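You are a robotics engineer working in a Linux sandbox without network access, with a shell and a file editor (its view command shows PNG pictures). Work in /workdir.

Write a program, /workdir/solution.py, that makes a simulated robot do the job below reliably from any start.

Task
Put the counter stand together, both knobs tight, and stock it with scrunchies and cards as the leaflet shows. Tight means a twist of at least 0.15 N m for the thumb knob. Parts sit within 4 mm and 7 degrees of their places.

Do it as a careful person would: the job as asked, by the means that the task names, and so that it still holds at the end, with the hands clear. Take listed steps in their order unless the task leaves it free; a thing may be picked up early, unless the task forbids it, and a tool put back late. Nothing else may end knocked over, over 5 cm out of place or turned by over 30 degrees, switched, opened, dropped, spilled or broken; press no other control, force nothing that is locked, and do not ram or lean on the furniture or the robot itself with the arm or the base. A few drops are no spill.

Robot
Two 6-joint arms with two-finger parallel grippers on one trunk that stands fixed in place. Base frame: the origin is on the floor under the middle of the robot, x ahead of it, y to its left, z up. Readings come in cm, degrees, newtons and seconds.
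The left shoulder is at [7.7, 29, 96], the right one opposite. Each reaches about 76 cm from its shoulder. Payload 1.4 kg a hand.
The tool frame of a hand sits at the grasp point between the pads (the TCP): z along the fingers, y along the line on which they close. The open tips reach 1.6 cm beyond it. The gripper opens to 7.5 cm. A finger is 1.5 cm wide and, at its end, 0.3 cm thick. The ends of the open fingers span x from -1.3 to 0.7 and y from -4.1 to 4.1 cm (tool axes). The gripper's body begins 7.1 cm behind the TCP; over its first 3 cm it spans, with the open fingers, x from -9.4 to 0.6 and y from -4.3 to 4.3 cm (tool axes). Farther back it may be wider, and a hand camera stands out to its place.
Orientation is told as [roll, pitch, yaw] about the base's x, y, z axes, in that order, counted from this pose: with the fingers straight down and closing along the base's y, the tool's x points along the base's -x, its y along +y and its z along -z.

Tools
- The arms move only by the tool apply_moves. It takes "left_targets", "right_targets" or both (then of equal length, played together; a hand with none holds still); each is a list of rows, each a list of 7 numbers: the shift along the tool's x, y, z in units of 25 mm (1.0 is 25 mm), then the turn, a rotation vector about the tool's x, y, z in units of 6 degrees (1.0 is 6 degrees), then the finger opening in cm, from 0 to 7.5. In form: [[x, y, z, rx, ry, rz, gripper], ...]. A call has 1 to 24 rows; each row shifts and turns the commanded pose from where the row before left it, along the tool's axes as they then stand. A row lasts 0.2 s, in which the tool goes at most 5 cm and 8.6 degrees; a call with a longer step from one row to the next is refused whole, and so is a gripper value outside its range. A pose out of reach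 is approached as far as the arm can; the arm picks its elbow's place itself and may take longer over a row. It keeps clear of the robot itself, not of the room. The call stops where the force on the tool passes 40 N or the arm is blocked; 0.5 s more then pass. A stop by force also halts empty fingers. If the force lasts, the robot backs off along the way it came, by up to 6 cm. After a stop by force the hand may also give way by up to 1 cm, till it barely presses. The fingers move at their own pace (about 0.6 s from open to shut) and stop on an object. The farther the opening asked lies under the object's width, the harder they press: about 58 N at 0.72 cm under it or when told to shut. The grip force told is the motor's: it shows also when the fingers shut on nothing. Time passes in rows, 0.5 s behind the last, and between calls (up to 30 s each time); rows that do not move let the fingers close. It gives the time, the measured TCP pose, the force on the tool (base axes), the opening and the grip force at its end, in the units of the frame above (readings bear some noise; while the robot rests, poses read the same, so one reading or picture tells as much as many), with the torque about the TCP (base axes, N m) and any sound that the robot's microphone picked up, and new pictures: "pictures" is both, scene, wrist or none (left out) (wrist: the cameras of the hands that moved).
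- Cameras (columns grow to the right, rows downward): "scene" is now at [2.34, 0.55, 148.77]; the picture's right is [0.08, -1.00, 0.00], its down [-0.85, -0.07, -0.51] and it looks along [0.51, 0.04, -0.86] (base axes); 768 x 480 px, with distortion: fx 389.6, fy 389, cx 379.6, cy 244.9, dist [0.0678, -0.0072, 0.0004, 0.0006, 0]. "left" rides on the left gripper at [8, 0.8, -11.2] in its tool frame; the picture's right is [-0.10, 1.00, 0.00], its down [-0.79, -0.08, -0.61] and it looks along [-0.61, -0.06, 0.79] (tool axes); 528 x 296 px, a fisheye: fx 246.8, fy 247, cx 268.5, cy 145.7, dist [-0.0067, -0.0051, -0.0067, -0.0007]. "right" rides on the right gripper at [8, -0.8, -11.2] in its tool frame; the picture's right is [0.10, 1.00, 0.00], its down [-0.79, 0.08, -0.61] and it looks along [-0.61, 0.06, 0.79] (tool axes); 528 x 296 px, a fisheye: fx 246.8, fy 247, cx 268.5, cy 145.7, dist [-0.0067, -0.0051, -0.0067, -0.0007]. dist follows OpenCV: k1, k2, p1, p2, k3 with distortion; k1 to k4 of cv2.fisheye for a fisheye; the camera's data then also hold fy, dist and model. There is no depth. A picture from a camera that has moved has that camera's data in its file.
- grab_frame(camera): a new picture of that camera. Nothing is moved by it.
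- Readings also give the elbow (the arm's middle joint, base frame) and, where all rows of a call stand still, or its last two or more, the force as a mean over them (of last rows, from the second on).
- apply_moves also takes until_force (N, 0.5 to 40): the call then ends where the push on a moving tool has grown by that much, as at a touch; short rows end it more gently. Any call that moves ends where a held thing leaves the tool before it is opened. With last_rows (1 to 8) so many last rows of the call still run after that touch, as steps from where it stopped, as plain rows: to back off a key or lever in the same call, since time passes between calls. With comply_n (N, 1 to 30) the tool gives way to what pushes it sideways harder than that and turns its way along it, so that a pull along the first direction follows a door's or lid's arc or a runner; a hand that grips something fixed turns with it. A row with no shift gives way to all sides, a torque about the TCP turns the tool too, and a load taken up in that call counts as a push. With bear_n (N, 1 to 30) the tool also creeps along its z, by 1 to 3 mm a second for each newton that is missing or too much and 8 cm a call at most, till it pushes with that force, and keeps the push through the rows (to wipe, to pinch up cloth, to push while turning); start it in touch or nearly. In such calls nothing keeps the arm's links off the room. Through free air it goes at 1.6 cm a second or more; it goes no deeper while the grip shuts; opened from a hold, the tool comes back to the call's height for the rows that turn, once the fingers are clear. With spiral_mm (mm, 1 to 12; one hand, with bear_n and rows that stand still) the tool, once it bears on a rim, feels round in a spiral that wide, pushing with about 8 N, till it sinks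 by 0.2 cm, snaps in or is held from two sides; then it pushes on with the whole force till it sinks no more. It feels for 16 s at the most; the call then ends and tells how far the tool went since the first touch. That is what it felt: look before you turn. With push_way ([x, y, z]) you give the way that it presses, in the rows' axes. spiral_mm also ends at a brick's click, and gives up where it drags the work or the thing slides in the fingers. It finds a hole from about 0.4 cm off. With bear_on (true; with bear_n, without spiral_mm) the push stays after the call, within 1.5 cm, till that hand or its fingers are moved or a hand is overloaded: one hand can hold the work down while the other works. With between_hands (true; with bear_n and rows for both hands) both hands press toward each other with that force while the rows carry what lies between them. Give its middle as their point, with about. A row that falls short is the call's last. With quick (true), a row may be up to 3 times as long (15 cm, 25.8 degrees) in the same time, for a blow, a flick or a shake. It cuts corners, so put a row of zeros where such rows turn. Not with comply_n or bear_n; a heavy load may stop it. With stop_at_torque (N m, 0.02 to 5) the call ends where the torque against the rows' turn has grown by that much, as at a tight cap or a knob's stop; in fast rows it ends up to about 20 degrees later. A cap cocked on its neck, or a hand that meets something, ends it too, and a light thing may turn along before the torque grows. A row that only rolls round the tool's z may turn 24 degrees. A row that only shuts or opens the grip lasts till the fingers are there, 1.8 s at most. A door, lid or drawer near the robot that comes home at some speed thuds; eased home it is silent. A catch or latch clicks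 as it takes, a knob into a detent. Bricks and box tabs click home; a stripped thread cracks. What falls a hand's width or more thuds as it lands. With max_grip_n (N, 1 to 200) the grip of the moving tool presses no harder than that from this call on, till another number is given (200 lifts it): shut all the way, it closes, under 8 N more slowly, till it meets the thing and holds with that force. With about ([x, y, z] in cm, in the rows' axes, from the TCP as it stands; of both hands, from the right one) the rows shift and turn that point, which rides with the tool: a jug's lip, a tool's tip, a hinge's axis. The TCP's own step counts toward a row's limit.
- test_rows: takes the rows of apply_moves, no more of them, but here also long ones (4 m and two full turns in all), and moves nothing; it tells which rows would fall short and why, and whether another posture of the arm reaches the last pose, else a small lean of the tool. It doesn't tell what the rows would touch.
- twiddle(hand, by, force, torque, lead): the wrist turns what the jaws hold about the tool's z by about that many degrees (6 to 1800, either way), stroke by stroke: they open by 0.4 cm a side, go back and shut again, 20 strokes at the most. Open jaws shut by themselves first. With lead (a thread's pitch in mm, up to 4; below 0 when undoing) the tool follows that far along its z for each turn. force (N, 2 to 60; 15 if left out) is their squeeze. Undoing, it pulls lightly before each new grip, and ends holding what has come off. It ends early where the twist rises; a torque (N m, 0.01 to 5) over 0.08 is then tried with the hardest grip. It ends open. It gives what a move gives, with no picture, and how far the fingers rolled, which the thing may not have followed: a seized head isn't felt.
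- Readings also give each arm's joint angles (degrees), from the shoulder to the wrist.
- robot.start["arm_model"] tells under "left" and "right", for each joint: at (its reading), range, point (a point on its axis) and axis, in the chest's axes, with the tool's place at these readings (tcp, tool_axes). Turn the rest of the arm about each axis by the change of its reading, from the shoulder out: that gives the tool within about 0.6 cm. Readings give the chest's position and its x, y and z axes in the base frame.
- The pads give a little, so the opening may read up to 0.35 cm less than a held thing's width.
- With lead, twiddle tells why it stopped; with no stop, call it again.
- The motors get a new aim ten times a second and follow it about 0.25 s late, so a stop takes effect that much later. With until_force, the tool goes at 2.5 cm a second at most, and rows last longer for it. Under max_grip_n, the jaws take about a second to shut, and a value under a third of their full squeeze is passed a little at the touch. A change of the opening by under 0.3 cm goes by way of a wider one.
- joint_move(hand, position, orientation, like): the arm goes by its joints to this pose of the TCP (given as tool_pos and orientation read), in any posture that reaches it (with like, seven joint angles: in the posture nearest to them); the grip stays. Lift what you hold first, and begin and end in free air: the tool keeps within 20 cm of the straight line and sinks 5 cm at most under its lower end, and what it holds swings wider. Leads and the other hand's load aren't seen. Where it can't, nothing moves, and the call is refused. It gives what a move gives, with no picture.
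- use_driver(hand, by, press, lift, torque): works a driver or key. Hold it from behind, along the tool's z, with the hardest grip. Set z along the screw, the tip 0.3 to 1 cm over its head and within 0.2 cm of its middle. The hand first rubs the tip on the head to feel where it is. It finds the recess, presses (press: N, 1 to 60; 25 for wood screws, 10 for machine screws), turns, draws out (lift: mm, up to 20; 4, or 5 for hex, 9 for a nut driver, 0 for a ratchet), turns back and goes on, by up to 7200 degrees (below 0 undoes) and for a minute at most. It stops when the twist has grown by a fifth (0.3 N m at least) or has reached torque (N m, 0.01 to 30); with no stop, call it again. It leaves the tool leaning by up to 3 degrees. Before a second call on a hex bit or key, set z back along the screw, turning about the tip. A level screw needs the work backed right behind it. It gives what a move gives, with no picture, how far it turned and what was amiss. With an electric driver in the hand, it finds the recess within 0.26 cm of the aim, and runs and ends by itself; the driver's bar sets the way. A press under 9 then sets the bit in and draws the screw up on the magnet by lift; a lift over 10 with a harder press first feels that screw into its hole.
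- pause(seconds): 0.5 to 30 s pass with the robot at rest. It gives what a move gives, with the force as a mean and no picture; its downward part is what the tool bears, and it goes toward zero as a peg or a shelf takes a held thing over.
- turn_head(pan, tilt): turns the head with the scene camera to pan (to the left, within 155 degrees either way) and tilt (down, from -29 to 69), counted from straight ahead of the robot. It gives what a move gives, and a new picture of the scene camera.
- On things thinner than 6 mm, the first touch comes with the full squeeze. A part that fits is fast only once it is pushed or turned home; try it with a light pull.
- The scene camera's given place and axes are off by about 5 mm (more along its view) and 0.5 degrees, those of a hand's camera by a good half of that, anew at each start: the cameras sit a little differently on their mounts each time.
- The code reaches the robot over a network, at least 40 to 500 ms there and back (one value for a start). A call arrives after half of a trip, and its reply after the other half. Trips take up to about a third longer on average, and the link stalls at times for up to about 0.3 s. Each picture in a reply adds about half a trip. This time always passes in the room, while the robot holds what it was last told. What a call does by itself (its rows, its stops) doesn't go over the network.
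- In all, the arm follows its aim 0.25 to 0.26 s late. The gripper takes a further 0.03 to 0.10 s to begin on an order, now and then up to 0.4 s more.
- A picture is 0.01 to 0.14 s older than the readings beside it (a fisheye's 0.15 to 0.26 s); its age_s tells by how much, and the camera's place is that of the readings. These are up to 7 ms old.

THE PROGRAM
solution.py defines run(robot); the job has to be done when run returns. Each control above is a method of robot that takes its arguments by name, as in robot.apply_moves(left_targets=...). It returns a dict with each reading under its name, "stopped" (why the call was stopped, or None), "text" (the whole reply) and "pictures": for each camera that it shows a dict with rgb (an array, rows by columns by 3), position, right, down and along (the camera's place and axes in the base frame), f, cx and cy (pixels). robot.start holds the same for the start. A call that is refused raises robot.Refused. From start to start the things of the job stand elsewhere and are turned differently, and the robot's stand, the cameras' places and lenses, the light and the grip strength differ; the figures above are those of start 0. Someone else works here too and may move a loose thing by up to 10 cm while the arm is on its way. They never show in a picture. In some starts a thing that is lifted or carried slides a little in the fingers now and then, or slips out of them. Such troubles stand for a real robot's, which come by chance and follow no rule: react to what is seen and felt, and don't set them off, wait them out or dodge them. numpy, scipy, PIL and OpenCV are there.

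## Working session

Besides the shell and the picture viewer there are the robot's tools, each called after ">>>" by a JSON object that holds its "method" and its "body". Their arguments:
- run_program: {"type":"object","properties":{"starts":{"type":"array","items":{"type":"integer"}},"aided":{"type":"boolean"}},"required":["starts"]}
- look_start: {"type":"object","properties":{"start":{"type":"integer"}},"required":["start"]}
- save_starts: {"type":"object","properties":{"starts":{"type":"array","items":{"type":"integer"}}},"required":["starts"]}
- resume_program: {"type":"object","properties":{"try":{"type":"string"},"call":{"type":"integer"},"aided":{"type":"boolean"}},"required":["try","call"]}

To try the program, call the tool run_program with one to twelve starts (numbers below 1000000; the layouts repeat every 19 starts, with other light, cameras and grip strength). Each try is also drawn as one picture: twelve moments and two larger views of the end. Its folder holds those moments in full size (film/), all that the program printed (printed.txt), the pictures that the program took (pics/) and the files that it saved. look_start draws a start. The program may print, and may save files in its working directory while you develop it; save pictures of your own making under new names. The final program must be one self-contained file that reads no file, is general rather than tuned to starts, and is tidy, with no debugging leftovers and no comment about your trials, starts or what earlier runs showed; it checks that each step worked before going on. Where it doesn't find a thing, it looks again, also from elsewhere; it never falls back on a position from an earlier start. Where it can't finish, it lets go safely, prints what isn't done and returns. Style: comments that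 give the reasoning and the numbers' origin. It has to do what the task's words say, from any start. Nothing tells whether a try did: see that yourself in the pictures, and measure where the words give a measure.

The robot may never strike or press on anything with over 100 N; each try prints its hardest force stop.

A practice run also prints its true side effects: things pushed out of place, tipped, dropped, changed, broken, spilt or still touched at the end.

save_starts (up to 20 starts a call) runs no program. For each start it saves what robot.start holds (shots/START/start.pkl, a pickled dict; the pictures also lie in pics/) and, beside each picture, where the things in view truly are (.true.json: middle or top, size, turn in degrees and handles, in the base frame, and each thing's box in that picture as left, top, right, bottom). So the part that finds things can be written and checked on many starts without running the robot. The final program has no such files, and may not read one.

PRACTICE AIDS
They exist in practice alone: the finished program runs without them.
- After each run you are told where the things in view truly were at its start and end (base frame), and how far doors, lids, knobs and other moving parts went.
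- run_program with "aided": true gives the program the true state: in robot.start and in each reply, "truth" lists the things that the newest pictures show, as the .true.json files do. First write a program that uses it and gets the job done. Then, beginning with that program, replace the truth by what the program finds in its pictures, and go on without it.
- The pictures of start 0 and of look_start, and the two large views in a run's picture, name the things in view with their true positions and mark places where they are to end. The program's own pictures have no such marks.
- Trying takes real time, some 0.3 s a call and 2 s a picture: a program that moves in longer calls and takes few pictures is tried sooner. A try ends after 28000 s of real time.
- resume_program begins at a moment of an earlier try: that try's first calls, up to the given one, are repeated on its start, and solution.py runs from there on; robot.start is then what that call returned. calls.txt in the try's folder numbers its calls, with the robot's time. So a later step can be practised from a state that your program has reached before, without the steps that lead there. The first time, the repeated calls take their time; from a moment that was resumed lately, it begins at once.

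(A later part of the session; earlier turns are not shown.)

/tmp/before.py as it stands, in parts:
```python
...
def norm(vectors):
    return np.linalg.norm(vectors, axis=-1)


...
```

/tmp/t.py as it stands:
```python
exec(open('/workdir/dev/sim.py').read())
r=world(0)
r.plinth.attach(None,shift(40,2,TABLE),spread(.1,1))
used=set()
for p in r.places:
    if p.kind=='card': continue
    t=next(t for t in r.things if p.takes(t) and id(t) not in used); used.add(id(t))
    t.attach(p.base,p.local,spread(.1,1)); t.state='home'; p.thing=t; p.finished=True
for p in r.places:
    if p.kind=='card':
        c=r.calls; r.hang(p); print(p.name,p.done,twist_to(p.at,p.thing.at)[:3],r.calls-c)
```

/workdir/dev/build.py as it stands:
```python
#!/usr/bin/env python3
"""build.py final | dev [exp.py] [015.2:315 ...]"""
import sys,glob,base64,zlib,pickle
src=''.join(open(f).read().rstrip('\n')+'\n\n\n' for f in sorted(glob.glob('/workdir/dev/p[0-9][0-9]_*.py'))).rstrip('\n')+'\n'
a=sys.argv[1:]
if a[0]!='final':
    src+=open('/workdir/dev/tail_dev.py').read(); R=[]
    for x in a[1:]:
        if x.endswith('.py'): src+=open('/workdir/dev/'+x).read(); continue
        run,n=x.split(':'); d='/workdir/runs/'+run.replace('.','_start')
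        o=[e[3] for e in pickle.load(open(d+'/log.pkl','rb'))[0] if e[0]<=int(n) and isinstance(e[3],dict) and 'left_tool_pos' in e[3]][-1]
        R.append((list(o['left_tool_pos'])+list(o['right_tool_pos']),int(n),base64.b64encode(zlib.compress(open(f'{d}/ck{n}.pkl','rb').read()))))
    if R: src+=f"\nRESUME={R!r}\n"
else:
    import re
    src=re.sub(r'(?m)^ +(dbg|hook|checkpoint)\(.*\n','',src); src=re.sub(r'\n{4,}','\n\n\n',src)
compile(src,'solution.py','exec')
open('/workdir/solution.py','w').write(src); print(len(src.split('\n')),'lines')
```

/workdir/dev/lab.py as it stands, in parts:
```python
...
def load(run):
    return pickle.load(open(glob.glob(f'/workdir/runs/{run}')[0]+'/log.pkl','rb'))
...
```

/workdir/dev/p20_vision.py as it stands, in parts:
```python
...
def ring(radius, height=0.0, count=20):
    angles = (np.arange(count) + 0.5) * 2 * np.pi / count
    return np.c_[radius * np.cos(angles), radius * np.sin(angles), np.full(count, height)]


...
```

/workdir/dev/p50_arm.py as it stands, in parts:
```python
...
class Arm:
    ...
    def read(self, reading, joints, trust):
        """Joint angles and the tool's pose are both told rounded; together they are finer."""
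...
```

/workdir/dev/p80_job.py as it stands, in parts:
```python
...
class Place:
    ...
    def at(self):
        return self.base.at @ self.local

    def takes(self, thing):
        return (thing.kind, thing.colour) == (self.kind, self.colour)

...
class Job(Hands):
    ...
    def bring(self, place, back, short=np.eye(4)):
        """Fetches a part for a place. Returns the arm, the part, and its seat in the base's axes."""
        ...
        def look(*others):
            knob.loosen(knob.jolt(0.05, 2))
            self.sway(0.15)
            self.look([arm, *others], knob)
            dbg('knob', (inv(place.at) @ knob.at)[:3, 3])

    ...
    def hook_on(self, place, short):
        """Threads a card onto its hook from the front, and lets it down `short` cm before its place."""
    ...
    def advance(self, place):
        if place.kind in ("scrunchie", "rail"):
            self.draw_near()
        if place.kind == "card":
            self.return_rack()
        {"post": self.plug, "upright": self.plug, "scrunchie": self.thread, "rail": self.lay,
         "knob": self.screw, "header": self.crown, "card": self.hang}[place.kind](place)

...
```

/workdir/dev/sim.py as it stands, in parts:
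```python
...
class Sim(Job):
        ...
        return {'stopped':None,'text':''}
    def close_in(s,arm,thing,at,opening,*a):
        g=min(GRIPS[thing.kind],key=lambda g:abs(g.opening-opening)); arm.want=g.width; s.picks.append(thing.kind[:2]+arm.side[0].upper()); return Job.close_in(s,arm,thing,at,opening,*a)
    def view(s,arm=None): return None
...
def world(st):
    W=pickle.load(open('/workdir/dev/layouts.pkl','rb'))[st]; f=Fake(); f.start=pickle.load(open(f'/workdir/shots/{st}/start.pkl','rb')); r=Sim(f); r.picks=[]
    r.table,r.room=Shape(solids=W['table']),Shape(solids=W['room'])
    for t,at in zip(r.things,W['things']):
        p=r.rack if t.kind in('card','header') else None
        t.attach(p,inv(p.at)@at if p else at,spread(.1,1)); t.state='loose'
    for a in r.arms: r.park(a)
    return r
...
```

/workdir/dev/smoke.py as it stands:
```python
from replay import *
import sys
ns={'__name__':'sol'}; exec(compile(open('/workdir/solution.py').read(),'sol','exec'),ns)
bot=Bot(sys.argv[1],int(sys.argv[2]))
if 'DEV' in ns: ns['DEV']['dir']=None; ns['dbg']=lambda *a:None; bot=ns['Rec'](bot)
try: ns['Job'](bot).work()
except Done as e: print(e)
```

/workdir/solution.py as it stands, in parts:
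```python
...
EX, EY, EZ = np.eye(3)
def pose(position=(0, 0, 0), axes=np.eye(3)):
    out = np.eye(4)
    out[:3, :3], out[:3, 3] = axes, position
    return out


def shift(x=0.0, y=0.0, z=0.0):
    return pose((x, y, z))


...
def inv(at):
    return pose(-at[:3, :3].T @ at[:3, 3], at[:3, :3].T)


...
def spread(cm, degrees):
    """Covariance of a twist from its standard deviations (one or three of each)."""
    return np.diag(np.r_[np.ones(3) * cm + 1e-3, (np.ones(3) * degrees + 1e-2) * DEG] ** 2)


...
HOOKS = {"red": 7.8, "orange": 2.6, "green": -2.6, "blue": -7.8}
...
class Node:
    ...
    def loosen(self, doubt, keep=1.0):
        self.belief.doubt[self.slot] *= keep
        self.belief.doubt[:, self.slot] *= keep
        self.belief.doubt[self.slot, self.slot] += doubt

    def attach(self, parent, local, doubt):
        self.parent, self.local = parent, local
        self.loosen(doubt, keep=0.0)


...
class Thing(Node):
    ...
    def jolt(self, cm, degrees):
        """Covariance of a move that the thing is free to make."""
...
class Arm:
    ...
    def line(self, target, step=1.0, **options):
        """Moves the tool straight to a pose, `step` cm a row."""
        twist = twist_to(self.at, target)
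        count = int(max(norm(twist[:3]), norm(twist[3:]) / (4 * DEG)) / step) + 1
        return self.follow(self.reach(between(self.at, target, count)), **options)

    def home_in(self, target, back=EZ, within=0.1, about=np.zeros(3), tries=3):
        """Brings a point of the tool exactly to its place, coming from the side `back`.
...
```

View /tmp/s.png

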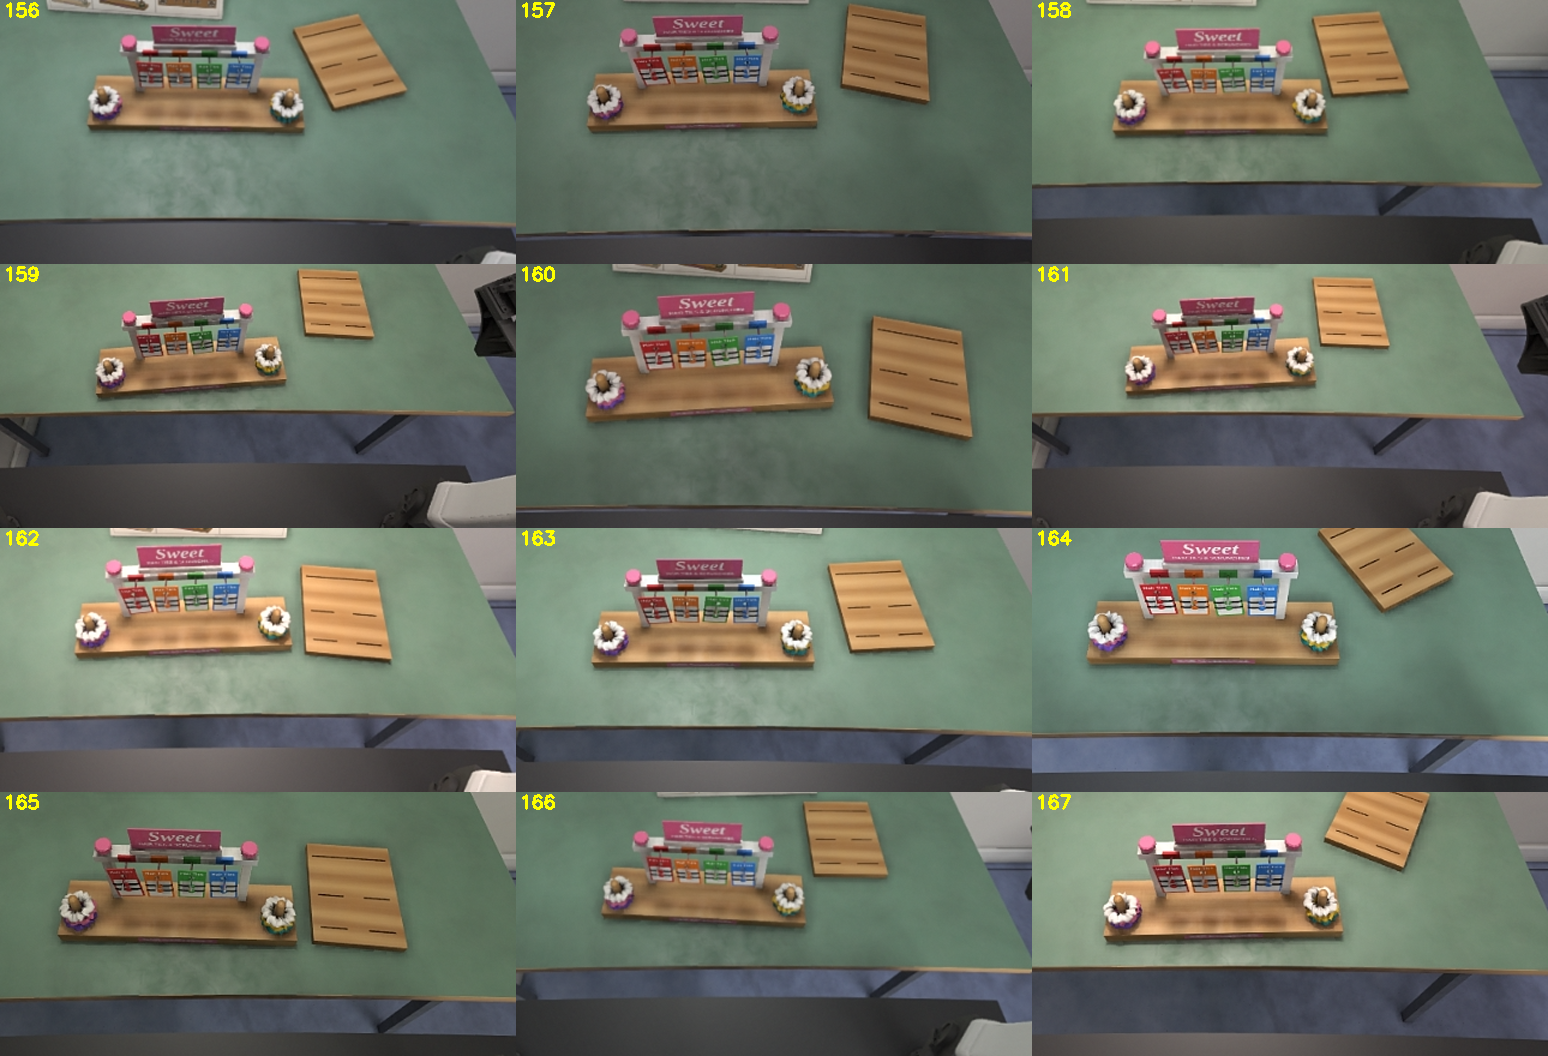

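```bash
cd /workdir/dev; cat rings.py | head -30; cat t_settle.py | head -40; grep -h "def release" -A22 p70_hands.py p60_rig.py | cut -c1-160; grep -n '"scrunchie"' -A3 p70_hands.py | cut -c1-170; grep -E "\] (ring|down|left) " ../runs/060_start298/debug.txt ../runs/060_start204/debug.txt | cut -d: -f2- | cut -c1-140
```

```text
from lab import *
import re
R=[]
for d in sorted(sum((glob.glob('/workdir/runs/'+p) for p in sys.argv[1:]),[])):
    run=d.split('/')[-1]; txt=open(d+'/debug.txt').read(); L,O=load(run); C={e[0]:e for e in L if isinstance(e[3],dict)}
    last=[e for e in L if isinstance(e[3],dict) and 'truth' in e[3] and 'scene' in e[3].get('pictures',{})][-1][3]['truth']
    for m in re.finditer(r'\[(\d+) \d+s\] down \[([^]]*)\] (\S+)\n\[(\d+) \d+s\] left',txt):
        n,k=int(m.group(1)),int(m.group(4)); h='left' if 'left_targets' in C[n][2] else 'right'
        T=reading(C[n][3],h); b=[b for b in O if b['n']==k and 'scrunchie' in b['name']][-1]
        c=put(b['at'],(0,0,.7)); tr=last
        S=min((t for t in tr if t['name']=='stand scrunchie'),key=lambda t:norm((t['centre']-c)*(.1,.1,1))); P=min((t for t in tr if 'post' in t['name']),key=lambda t:norm(t['centre']-c))
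        if norm(S['centre']-c)>3 or abs(S['centre'][2]-c[2])>.6: continue
        y=unit(T[:3,1]*(1,1,0)); f=np.cross(y,EZ); A=np.array([f,y])
        est=b['at'][:3,:3]@np.array(m.group(2).split()[:3],float)
        off=np.subtract(S['centre'],P['centre']); a=S['yaw']*DEG; B=np.array([[np.cos(a),np.sin(a),0],[-np.sin(a),np.cos(a),0]])
        R.append([h=='left',round((c[2]-77.3)/1.4),np.degrees(np.arccos(-T[2,2])),*(A@off),*(A@est),est[2],float(m.group(3)),*(B@off),*(A@(c-P['centre']))])
R=np.array(R); print(len(R)); print('left layer tilt | true f,s | est f,s,z | width | own axes | left-est')
for name,sel in [('all',R[:,0]>-1),('left',R[:,0]==1),('right',R[:,0]==0)]+[(f'layer{i}',R[:,1]==i) for i in range(3)]+[(f'tilt{a}',(R[:,2]>=a)&(R[:,2]<a+10)) for a in range(0,50,10)]:
    if sel.any(): print(name,sel.sum(),R[sel].mean(0)[2:],'sd',R[sel].std(0)[3:8])
e=R[:,3:5]-R[:,5:7]; print('true-est',e.mean(0),e.std(0)); r=norm(R[:,3:5]); print(np.percentile(r,[50,90,97,100]), np.percentile(norm(R[:,3:5]-R[:,3:5].mean(0)),[50,90,97,100]))
from lab import *
R=[]
for d in sorted(glob.glob('/workdir/runs/049*')):
    run=d.split('/')[-1]; L=load(run)[0]; last={}; br={}
    for n,name,k,o in L:
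        if not isinstance(o,dict): continue
        for h in ('left','right'):
            p=(o.get('pictures') or {}).get(h)
            if h+'_tool_pos' in o: last[h]=reading(o,h)
            if p:
                at=pose(p['position'],np.array([p['right'],p['down'],p['along']]).T)
                if h not in br: br[h]=inv(last[h])@at; continue
                now=at@inv(br[h]); t=twist_to(last[h],now); last[h]=now
                R.append((int(run[-2:]),n,norm(t[:3]),norm(t[3:])/DEG))
R=np.array(R); print(len(R)); print(np.percentile(R[:,2:],[50,75,90,95,98,99,99.5],axis=0).T)
print(R[(R[:,2]>.25)|(R[:,3]>.6)])
    def release(self, arm, base=None, back=3 * EZ):
        """Lets go of the load, on a part of the stand or on the table, and draws the hand back."""
        thing, arm.load = arm.load, None
        thing.state = "home" if base else "loose"
        thing.attach(base, inv(base.at) @ thing.at if base else thing.at, spread(0.15, 1.5))
        arm.grip(min(arm.width + 1.2, WIDE))
        arm.line(pose(back) @ arm.at)
        arm.way_out = None

    def spots(self, thing, keep_out=Shape()):
        """Poses on the table where a thing has room all round, those nearest to the arms first."""
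        grid = np.array(list(itertools.product(range(24, 70, 2), range(-70, 71, 2), [TABLE + 0.5])))
        reach = np.sort([norm((grid - arm.linkage.base[:3, 3])[:, :2]) for arm in self.arms], 0)
        corners = put(self.plinth.at, self.plinth.shape.corners())
        behind_the_stand = solid(None, np.r_[corners, corners + 60 * EX])
        obstacles, found = self.solids([thing]) + keep_out + behind_the_stand, []
        lying = shift(*-put(thing.rests[0], thing.middle)[:2]) @ thing.rests[0]
        for yaw in [0] if thing.round else range(-180, 180, 30):
            points = (grid[:, None] + put(turn(EZ, yaw) @ lying, thing.skin) * (1, 1, 0)).reshape(-1, 3)
            room = np.minimum(obstacles.gap(points), 1.5 - self.table.gap(points)).reshape(len(grid), -1).min(1)
            rank = np.where((room > 2.5) & (reach[0] < 62), reach.mean(0) - 5 * np.minimum(room, 5), np.inf)
            for _ in range(50 if thing.round else 8):
                best = rank.argmin()
21:    "scrunchie": [Grip(pads((0, 0, 0.7), 0, tilt, 0.25), 5.3, WIDE, abs(tilt - 20) / 40, 15)
22-                  for tilt in (-15, 0, 10, 20, 28, 35, 40)],
23-    "knob": [Grip(pads((0, 0, 1.4), 0, tilt, 1.0 - tilt / 60), 2.5, 4.4, abs(tilt - 14) / 3, 30, relay=tilt > 25)
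24-             for tilt in (0, 14, 25, 35, 45)],
--
37:SPINS = {"post": 24, "upright": 4, "scrunchie": 24, "knob": 24}
38-
39-
40-class Hands(Rig):
--
52:        low = sum((self.all(kind, "loose") for kind in ("upright", "scrunchie", "knob", "rail", "plinth", "rack")), [])
53-        obstacles, firm = (self.solids([thing, *but]).near(at[None, :3, 3], 45) for but in ((), low))
54-        for opening in {grip.opening for grip in grips}:
55-            able = (leeway > 2) & np.array([[grip.opening == opening] for grip in grips])
--
233:            if min(costs) == np.inf and thing.kind == "scrunchie":
234-                self.rake(thing)
235-            else:
236-                spots = self.spots(thing)
[249 484s] ring [-0.05  0.09  7.61 -0.25 -0.24  0.02] 5.77
[250 489s] down [-0.07  0.    0.16 -0.12  0.18  0.24] 5.77
[253 491s] left [-0.07 -0.    0.02 -0.6  -0.8   0.  ]
[270 527s] ring [-0.07  0.11  7.73 -0.14  0.59 -0.03] 5.63
[271 532s] down [-0.23  0.09  0.24 -0.04  0.46  0.1 ] 5.63
[274 534s] left [ 0.03  0.02  0.06  1.22 -0.08 -0.  ]
[289 563s] ring [-0.03  0.02  6.27  0.14  0.03 -0.13] 5.68
[290 567s] down [-0.02 -0.01  0.21 -0.18  0.   -0.05] 5.68
[293 570s] left [-0.02  0.01  0.04  0.59 -0.68  0.  ]
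[306 596s] ring [-0.11  0.03  6.26 -0.23  0.8  -0.15] 5.52
[307 600s] down [-0.22 -0.1   0.19 -0.11 -0.15 -0.01] 5.52
[310 602s] left [-0.13 -0.08  0.02 -1.25 -0.68 -0.  ]
[325 631s] ring [-0.03  0.02  4.89 -0.33 -1.    0.09] 5.55
[326 634s] down [-0.16  0.03  0.19 -0.14  0.09  0.4 ] 5.55
[329 638s] left [-0.06  0.08  0.03 -0.2  -0.67 -0.  ]
[344 665s] ring [-0.08  0.11  5.02 -0.14  0.06  0.17] 5.72
[345 668s] down [-0.33  0.15  0.12  0.06  0.2   0.27] 5.72
[348 671s] left [-0.11  0.04  0.02 -0.25 -0.66 -0.  ]
[231 490s] ring [-0.08  0.06  7.65  0.19  0.06  0.22] 5.65
[232 495s] down [-0.25 -0.03  0.14 -0.11  0.39  0.08] 5.65
[235 498s] left [-0.16 -0.05  0.03  0.36 -0.44 -0.  ]
[251 533s] ring [-0.06 -0.14  7.74 -0.03  0.1  -0.25] 5.55
[252 538s] down [-0.05 -0.    0.53 -0.15 -0.16  0.06] 5.55
[255 542s] left [-0.06 -0.11  0.04 -0.24 -1.04 -0.  ]
[269 571s] ring [-0.21  0.07  6.33  0.23  0.55  0.06] 5.67
[270 575s] down [-0.33 -0.05  0.1  -0.03  0.38 -0.21] 5.67
[273 578s] left [-0.15 -0.08  0.03 -0.23 -1.37 -0.  ]
[287 608s] ring [-0.03 -0.01  6.54 -0.12  0.15  0.06] 5.68
[288 612s] down [-0.19  0.01  0.29 -0.14  0.06  0.11] 5.68
[291 615s] left [-0.02  0.07  0.07 -0.32 -0.48 -0.  ]
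[305 644s] ring [-0.15  0.03  4.9   0.1  -0.1   0.34] 5.83
[306 647s] down [-0.2   0.09  0.25  0.14  0.03  0.21] 5.83
[309 651s] left [ 0.08  0.04  0.11  0.21 -0.55 -0.  ]
[325 686s] ring [-0.07 -0.1   4.93  0.    0.04 -0.24] 5.79
[326 690s] down [-0.33  0.09  0.16 -0.17 -0.04  0.08] 5.79
[329 694s] left [-0.02  0.1   0.04 -0.97 -0.1  -0.  ]
```

```bash
cd /workdir/dev; cat > t_ring2.py <<'E'
import re,glob,numpy as np,pickle
from scipy.spatial.transform import Rotation
np.set_printoptions(precision=2,suppress=True,linewidth=220)
A=[]
for d in sorted(glob.glob('/workdir/runs/0[56][08]_*')+glob.glob('/workdir/runs/049_*')):
    L=pickle.load(open(d+'/log.pkl','rb'))[0]; C={e[0]:e[3] for e in L if isinstance(e[3],dict)}
    txt=open(d+'/debug.txt').read()
    for m in re.finditer(r'\[(\d+) \d+s\] ring \[([^]]*)\] (\S+)\n\[(\d+) \d+s\] down \[([^]]*)\] (\S+)\n\[(\d+) \d+s\] left \[([^]]*)\]',txt):
        v=lambda i:np.array(m.group(i).split(),float)
        o=C[int(m.group(7))]; T=o.get('truth'); T0=C[int(m.group(1))].get('truth')
        if not T or not T0: continue
        side=list(o['pictures'])[0]; dn=C[int(m.group(4))]; tp=np.array(dn[side+'_tool_pos'])
        z=Rotation.from_euler('xyz',dn[side+'_orientation'],degrees=True).apply([0,0,-1])
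        # nearest full truth for the plinth's frame
        F=min((k for k in C if C[k].get('truth') and 'scene' in C[k].get('pictures',{}) and k>int(m.group(7))),default=None)
        if F is None: continue
        U=sorted((t['centre'] for t in C[F]['truth'] if 'upright' in t['name']),key=lambda c:-c[1]); P=sorted((t['centre'] for t in C[F]['truth'] if 'post' in t['name']),key=lambda c:-c[1])
        pl=[t for t in T if 'plinth' in t['name']]
        if len(U)<2 or len(P)<2 or not pl: continue
        y=(np.subtract(*U)+np.subtract(*P))[:2]; y/=np.linalg.norm(y); R=np.c_[[y[1],-y[0]],y]; c=np.array(pl[0]['centre'][:2])
        s=np.sign((tp[:2]-c)@y); sock=c+R@(-1.8,17.6*s)
        def top(T,k):
            r=[t for t in T if k in t['name'] and np.linalg.norm(t['centre'][:2]-sock)<2]
            return max(r,key=lambda t:t['centre'][2]) if r else None
        r,p,r0,p0=top(T,'stand scrunchie'),top(T,'post'),top(T0,'stand scrunchie'),top(T0,'post')
        if not(r and p and r0 and p0) or r0['centre'][2]<83: continue
        f=lambda t:t['centre'][:2]-sock
        A.append(np.r_[s,side=='left',r['centre'][2],z[:2],f(r0),f(p0),f(r),f(p),[np.linalg.norm(v(i)[:2]) for i in (2,5,8)],v(5)[2],np.linalg.norm(v(5)[3:5]),np.linalg.norm((v(8)-v(5))[:2])])
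A=np.array(A); pickle.dump(A,open('/tmp/ring.pkl','wb'))
print('s arm z slant(2) ringabove(2) postbefore(2) ringafter(2) postafter(2) believed: above down left, downz tilt left-down')
for s in (1,-1):
  for arm in (1,0):
    for z in (77.3,78.7,80.1):
        B=A[(A[:,0]==s)&(A[:,1]==arm)&(abs(A[:,2]-z)<.3)]
        if len(B): print(len(B),B.mean(0),'\n  ',B.std(0),'>0.4:',(np.linalg.norm(B[:,9:11],axis=1)>.4).mean().round(2))
E
OMP_NUM_THREADS=1 timeout 200 python3 t_ring2.py
```

```text
s arm z slant(2) ringabove(2) postbefore(2) ringafter(2) postafter(2) believed: above down left, downz tilt left-down
44 [ 1.    1.   77.3   0.38 -0.22  0.05 -0.01  0.02  0.   -0.01  0.    0.03  0.    0.15  0.23  0.1   0.3   0.4   0.19] 
   [0.   0.   0.   0.13 0.04 0.14 0.07 0.09 0.04 0.16 0.11 0.09 0.04 0.06 0.17 0.06 0.52 0.55 0.22] >0.4: 0.02
44 [ 1.    1.   78.7   0.4  -0.22  0.1  -0.05  0.03  0.    0.08 -0.08  0.03  0.    0.17  0.18  0.09  0.19  0.23  0.16] 
   [0.   0.   0.   0.15 0.05 0.14 0.12 0.09 0.04 0.15 0.12 0.09 0.05 0.07 0.09 0.05 0.08 0.16 0.08] >0.4: 0.05
6 [ 1.    1.   80.1   0.51 -0.22  0.18  0.    0.01  0.    0.13  0.    0.03  0.    0.18  0.17  0.12  0.22  0.28  0.18] 
   [0.   0.   0.   0.16 0.03 0.17 0.14 0.03 0.05 0.23 0.16 0.05 0.05 0.05 0.13 0.05 0.13 0.12 0.1 ] >0.4: 0.17
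44 [-1.    1.   77.3   0.53 -0.35  0.07 -0.    0.    0.03  0.05  0.03 -0.    0.02  0.16  0.21  0.11  0.32  0.26  0.16] 
   [0.   0.   0.   0.12 0.06 0.17 0.14 0.08 0.04 0.15 0.12 0.08 0.04 0.08 0.09 0.05 0.15 0.13 0.06] >0.4: 0.02
43 [-1.    1.   78.7   0.57 -0.38  0.18 -0.05 -0.02  0.04  0.12  0.04  0.02  0.01  0.18  0.25  0.13  0.3   0.28  0.2 ] 
   [0.   0.   0.   0.05 0.07 0.18 0.15 0.16 0.1  0.17 0.14 0.06 0.05 0.08 0.07 0.12 0.17 0.27 0.15] >0.4: 0.07
37 [-1.    1.   80.1   0.56 -0.37  0.17 -0.07  0.02  0.01  0.1   0.02  0.02  0.01  0.13  0.22  0.11  0.29  0.24  0.2 ] 
   [0.   0.   0.   0.05 0.06 0.15 0.13 0.04 0.05 0.18 0.15 0.04 0.05 0.07 0.08 0.04 0.11 0.12 0.08] >0.4: 0.16
```

```bash
cd /workdir/dev; OMP_NUM_THREADS=1 timeout 200 python3 rings.py '058*' '060*' '050*' '049*'; python3 - <<'E'
import pickle,numpy as np
np.set_printoptions(precision=2,suppress=True,linewidth=220)
A=pickle.load(open('/tmp/ring.pkl','rb'))
r=np.linalg.norm(A[:,9:11],axis=1); print(len(A),(r>.4).mean()); print(A[r>.4])
for b in (0,.05,.08,.12): print(b,(np.linalg.norm(A[:,9:11]-(b,0),axis=1)>.4).mean())
for k in (.1,.2,.3,.4): print(k,(np.linalg.norm(A[:,9:11]-k*A[:,3:5]*np.linalg.norm(A[:,3:5],axis=1)[:,None],axis=1)>.4).mean())
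E
```

```text
206
left layer tilt | true f,s | est f,s,z | width | own axes | left-est
all 206 [35.67  0.06  0.02 -0.16  0.02  0.28  5.69  0.01  0.02 -0.26 -0.21] sd [0.16 0.11 0.16 0.08 0.28]
left 205 [35.66  0.06  0.02 -0.16  0.02  0.28  5.69  0.01  0.03 -0.27 -0.22] sd [0.16 0.11 0.16 0.08 0.28]
right 1 [38.6  -0.09  0.05 -0.24 -0.1   0.19  5.71 -0.   -0.1   0.29  0.68] sd [0. 0. 0. 0. 0.]
layer0 84 [33.07  0.02  0.   -0.14  0.01  0.31  5.7   0.01  0.01 -0.3  -0.23] sd [0.15 0.11 0.2  0.08 0.4 ]
layer1 82 [35.56  0.1   0.01 -0.17  0.02  0.24  5.68 -0.    0.04 -0.27 -0.24] sd [0.15 0.11 0.14 0.08 0.15]
layer2 40 [41.36  0.07  0.07 -0.19  0.04  0.26  5.69  0.02  0.03 -0.17 -0.12] sd [0.19 0.11 0.09 0.08 0.12]
tilt10 16 [17.28  0.02 -0.06 -0.09 -0.    0.16  5.75 -0.   -0.08  0.68 -0.28] sd [0.15 0.08 0.08 0.04 0.05]
tilt20 49 [25.55  0.02 -0.02 -0.06 -0.01  0.34  5.71 -0.01  0.   -0.32 -0.37] sd [0.17 0.1  0.25 0.09 0.5 ]
tilt30 35 [34.01  0.08 -0.03 -0.18 -0.02  0.24  5.69  0.06  0.02 -0.21 -0.3 ] sd [0.14 0.09 0.07 0.07 0.16]
tilt40 106 [43.68  0.08  0.07 -0.21  0.05  0.28  5.67  0.    0.05 -0.4  -0.1 ] sd [0.17 0.11 0.1  0.08 0.14]
true-est [ 0.22 -0.  ] [0.22 0.09]
[0.2  0.32 0.4  0.42] [0.16 0.3  0.36 0.42]
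218 0.06422018348623854
[[-1.    1.   80.1   0.51 -0.55  0.14 -0.29  0.04 -0.09  0.24 -0.39  0.04 -0.09  0.18  0.12  0.09  0.29  0.15  0.19]
 [-1.    1.   80.1   0.59 -0.4   0.28  0.18  0.08 -0.02  0.38  0.18  0.08 -0.02  0.42  0.26  0.2   0.22  0.27  0.14]
 [-1.    1.   78.7   0.63 -0.41  0.81 -0.19  0.01  0.01  0.51 -0.19  0.21 -0.09  0.3   0.28  0.08  0.19  0.34  0.36]
 [-1.    1.   80.1   0.49 -0.44 -0.11  0.18 -0.01  0.08 -0.21  0.38 -0.01  0.08  0.03  0.31  0.22  0.34  0.08  0.09]
 [-1.    1.   80.1   0.58 -0.37  0.32 -0.11  0.02 -0.01  0.42 -0.01  0.02 -0.01  0.16  0.21  0.12  0.24  0.32  0.23]
 [-1.    1.   80.1   0.5  -0.38  0.39 -0.31 -0.01  0.09  0.39 -0.21 -0.01 -0.01  0.11  0.19  0.11  0.42  0.34  0.28]
 [-1.    1.   78.7   0.59 -0.39  0.27 -0.2  -0.03  0.    0.27 -0.3   0.07 -0.1   0.06  0.12  0.04  0.16  0.14  0.12]
 [ 1.    1.   77.3   0.43 -0.27  0.55  0.06  0.55  0.06  0.55  0.06  0.55  0.06  0.11  0.15  0.02  0.13  0.28  0.13]
 [-1.    1.   77.3   0.57 -0.39 -0.45 -0.05 -0.45  0.05 -0.45  0.15 -0.45  0.05  0.04  0.22  0.08  0.23  0.14  0.16]
 [ 1.    1.   78.7   0.26 -0.28  0.55  0.26  0.55  0.06  0.55  0.16  0.55  0.06  0.24  0.06  0.16  0.19  0.15  0.11]
 [-1.    1.   78.7   0.63 -0.41 -0.05  0.45 -1.05  0.65 -0.35  0.35 -0.15  0.05  0.31  0.42  0.16  1.18  1.85  0.58]
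 [-1.    1.   80.1   0.6  -0.36  0.62 -0.25  0.02  0.05  0.42 -0.15  0.02  0.05  0.06  0.2   0.12  0.37  0.35  0.3 ]
 [ 1.    1.   80.1   0.65 -0.2   0.42 -0.19  0.02 -0.09  0.42 -0.19  0.12 -0.09  0.07  0.01  0.14  0.38  0.5   0.13]
 [ 1.    1.   78.7   0.26 -0.25  0.14 -0.26  0.04 -0.06  0.44 -0.36  0.14 -0.16  0.11  0.49  0.25  0.64  1.02  0.24]]
0 0.06422018348623854
0.05 0.05045871559633028
0.08 0.04128440366972477
0.12 0.05504587155963303
0.1 0.05045871559633028
0.2 0.04128440366972477
0.3 0.045871559633027525
0.4 0.07339449541284404
```

```bash
cd /workdir/dev; cp p80_job.py /tmp/p80_063.bak; ./E <<'E'
sub("""        arm, ring, seat = self.bring(place, (above + 2) * EZ)
        ring.loosen(ring.jolt(0.2, 3))
        self.look([arm], post, ring)
        arm.home_in(shift(z=above + 0.6) @ self.plinth.at @ seat @ inv(ring.local), within=0.15)
""", """        arm, ring, seat = self.bring(place, (above + 2) * EZ)
        slant = arm.at[:3, 2] * (1, 1, 0)  # in slanting fingers it looks 2 or 3 mm nearer than it is

        def over(up):
            return pose(up * EZ - 0.4 * slant) @ self.plinth.at @ seat @ inv(ring.local)

        ring.loosen(ring.jolt(0.2, 3))
        self.look([arm], post, ring)
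        arm.home_in(over(above + 0.6), within=0.15)
""")
sub("""        slant = arm.at[:3, 2] * (1, 1, 0)  # from slanting fingers it settles a millimetre or two ahead
        arm.line(pose(0.1 * EZ - 0.6 * norm(slant) * slant) @ self.plinth.at @ seat @ inv(ring.local), 0.5)
""", """        arm.line(over(0.6), 0.5)
        arm.home_in(over(0.25))  # left off centre, it would make the post lean in its socket
""")
sub("the cards 4 cm before the rail's middle", "the cards 4.1 cm before the rail's middle")
sub("shift(-4, HOOKS[colour], hem)", "shift(-4.1, HOOKS[colour], hem)")
sub("self.hook_on(place, 1.2)", "self.hook_on(place, 1.1)")
E
./build.py final; python3 lint.py; diff final_063.py.txt ../solution.py; OMP_NUM_THREADS=1 timeout 200 python3 smoke.py 060_start298 60 | tail -3
cat > /tmp/t2.py <<'E'
exec(open('/workdir/dev/sim.py').read())
r=world(0)
for p in r.places[:10]:
    if p.kind=='scrunchie':
        c=r.calls; r.advance(p); print(p.name,p.done,r.calls-c)
    else:
        t=next(t for t in r.things if p.takes(t) and t.state=='loose'); t.attach(p.base,p.local,spread(.1,1)); t.state='home'; p.thing=t; p.finished=True
E
OMP_NUM_THREADS=1 timeout 100 python3 /tmp/t.py & OMP_NUM_THREADS=1 timeout 100 python3 /tmp/t2.py; wait
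```

```text
2486 lines
unused []
long [] 2486
1803,1804c1803,1804
<         hem = HOOK_HEIGHT - CARD_HOLE - CARD_PLAY  # the leaflet's plan shows the cards 4 cm before the rail's middle
<         self.places += [Place(f"{colour} card", "card", colour, self.rail, shift(-4, HOOKS[colour], hem))
---
>         hem = HOOK_HEIGHT - CARD_HOLE - CARD_PLAY  # the leaflet's plan shows the cards 4.1 cm before the rail's middle
>         self.places += [Place(f"{colour} card", "card", colour, self.rail, shift(-4.1, HOOKS[colour], hem))
2038a2039,2043
>         slant = arm.at[:3, 2] * (1, 1, 0)  # in slanting fingers it looks 2 or 3 mm nearer than it is
> 
>         def over(up):
>             return pose(up * EZ - 0.4 * slant) @ self.plinth.at @ seat @ inv(ring.local)
> 
2041c2046
<         arm.home_in(shift(z=above + 0.6) @ self.plinth.at @ seat @ inv(ring.local), within=0.15)
---
>         arm.home_in(over(above + 0.6), within=0.15)
2043,2044c2048,2049
<         slant = arm.at[:3, 2] * (1, 1, 0)  # from slanting fingers it settles a millimetre or two ahead
<         arm.line(pose(0.1 * EZ - 0.6 * norm(slant) * slant) @ self.plinth.at @ seat @ inv(ring.local), 0.5)
---
>         arm.line(over(0.6), 0.5)
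>         arm.home_in(over(0.25))  # left off centre, it would make the post lean in its socket
2353c2358
<             self.hook_on(place, 1.2)
---
>             self.hook_on(place, 1.1)
diverged 61 apply_moves apply_moves
orange card True [-0.06  0.    0.  ] 23
green card True [-0.06  0.    0.  ] 26
red card True [-0.06  0.    0.  ] 26
blue card True [-0.05  0.    0.  ] 26
Traceback (most recent call last):
  File "/tmp/t2.py", line 5, in <module>
    c=r.calls; r.advance(p); print(p.name,p.done,r.calls-c)
               ~~~~~~~~~^^^
  File "/workdir/dev/p80_job.py", line 709, in advance
    self.draw_near()
    ~~~~~~~~~~~~~~^^
  File "/workdir/dev/p80_job.py", line 292, in draw_near
    self.haul(track)
    ~~~~~~~~~^^^^^^^
  File "/workdir/dev/p80_job.py", line 245, in haul
    self.close_in(arm, peg, inv(peg.at) @ tool, 3.6, -tool[:3, 2], right_of_way=arm is self.left)
    ~~~~~~~~~~~~~^^^^^^^^^^^^^^^^^^^^^^^^^^^^^^^^^^^^^^^^^^^^^^^^^^^^^^^^^^^^^^^^^^^^^^^^^^^^^^^^
TypeError: Sim.close_in() got an unexpected keyword argument 'right_of_way'
```

```bash
cd /workdir/dev; sed -i 's/def close_in(s,arm,thing,at,opening,\*a):/def close_in(s,arm,thing,at,opening,*a,**k):/; s/return Job.close_in(s,arm,thing,at,opening,\*a)/return Job.close_in(s,arm,thing,at,opening,*a,**k)/' sim.py; OMP_NUM_THREADS=1 timeout 100 python3 /tmp/t2.py 2>&1 | tail -8
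```

```text
left purple scrunchie True 94
right teal scrunchie True 15
left pink scrunchie True 14
right yellow scrunchie True 14
left white scrunchie True 14
right white scrunchie True 13
```

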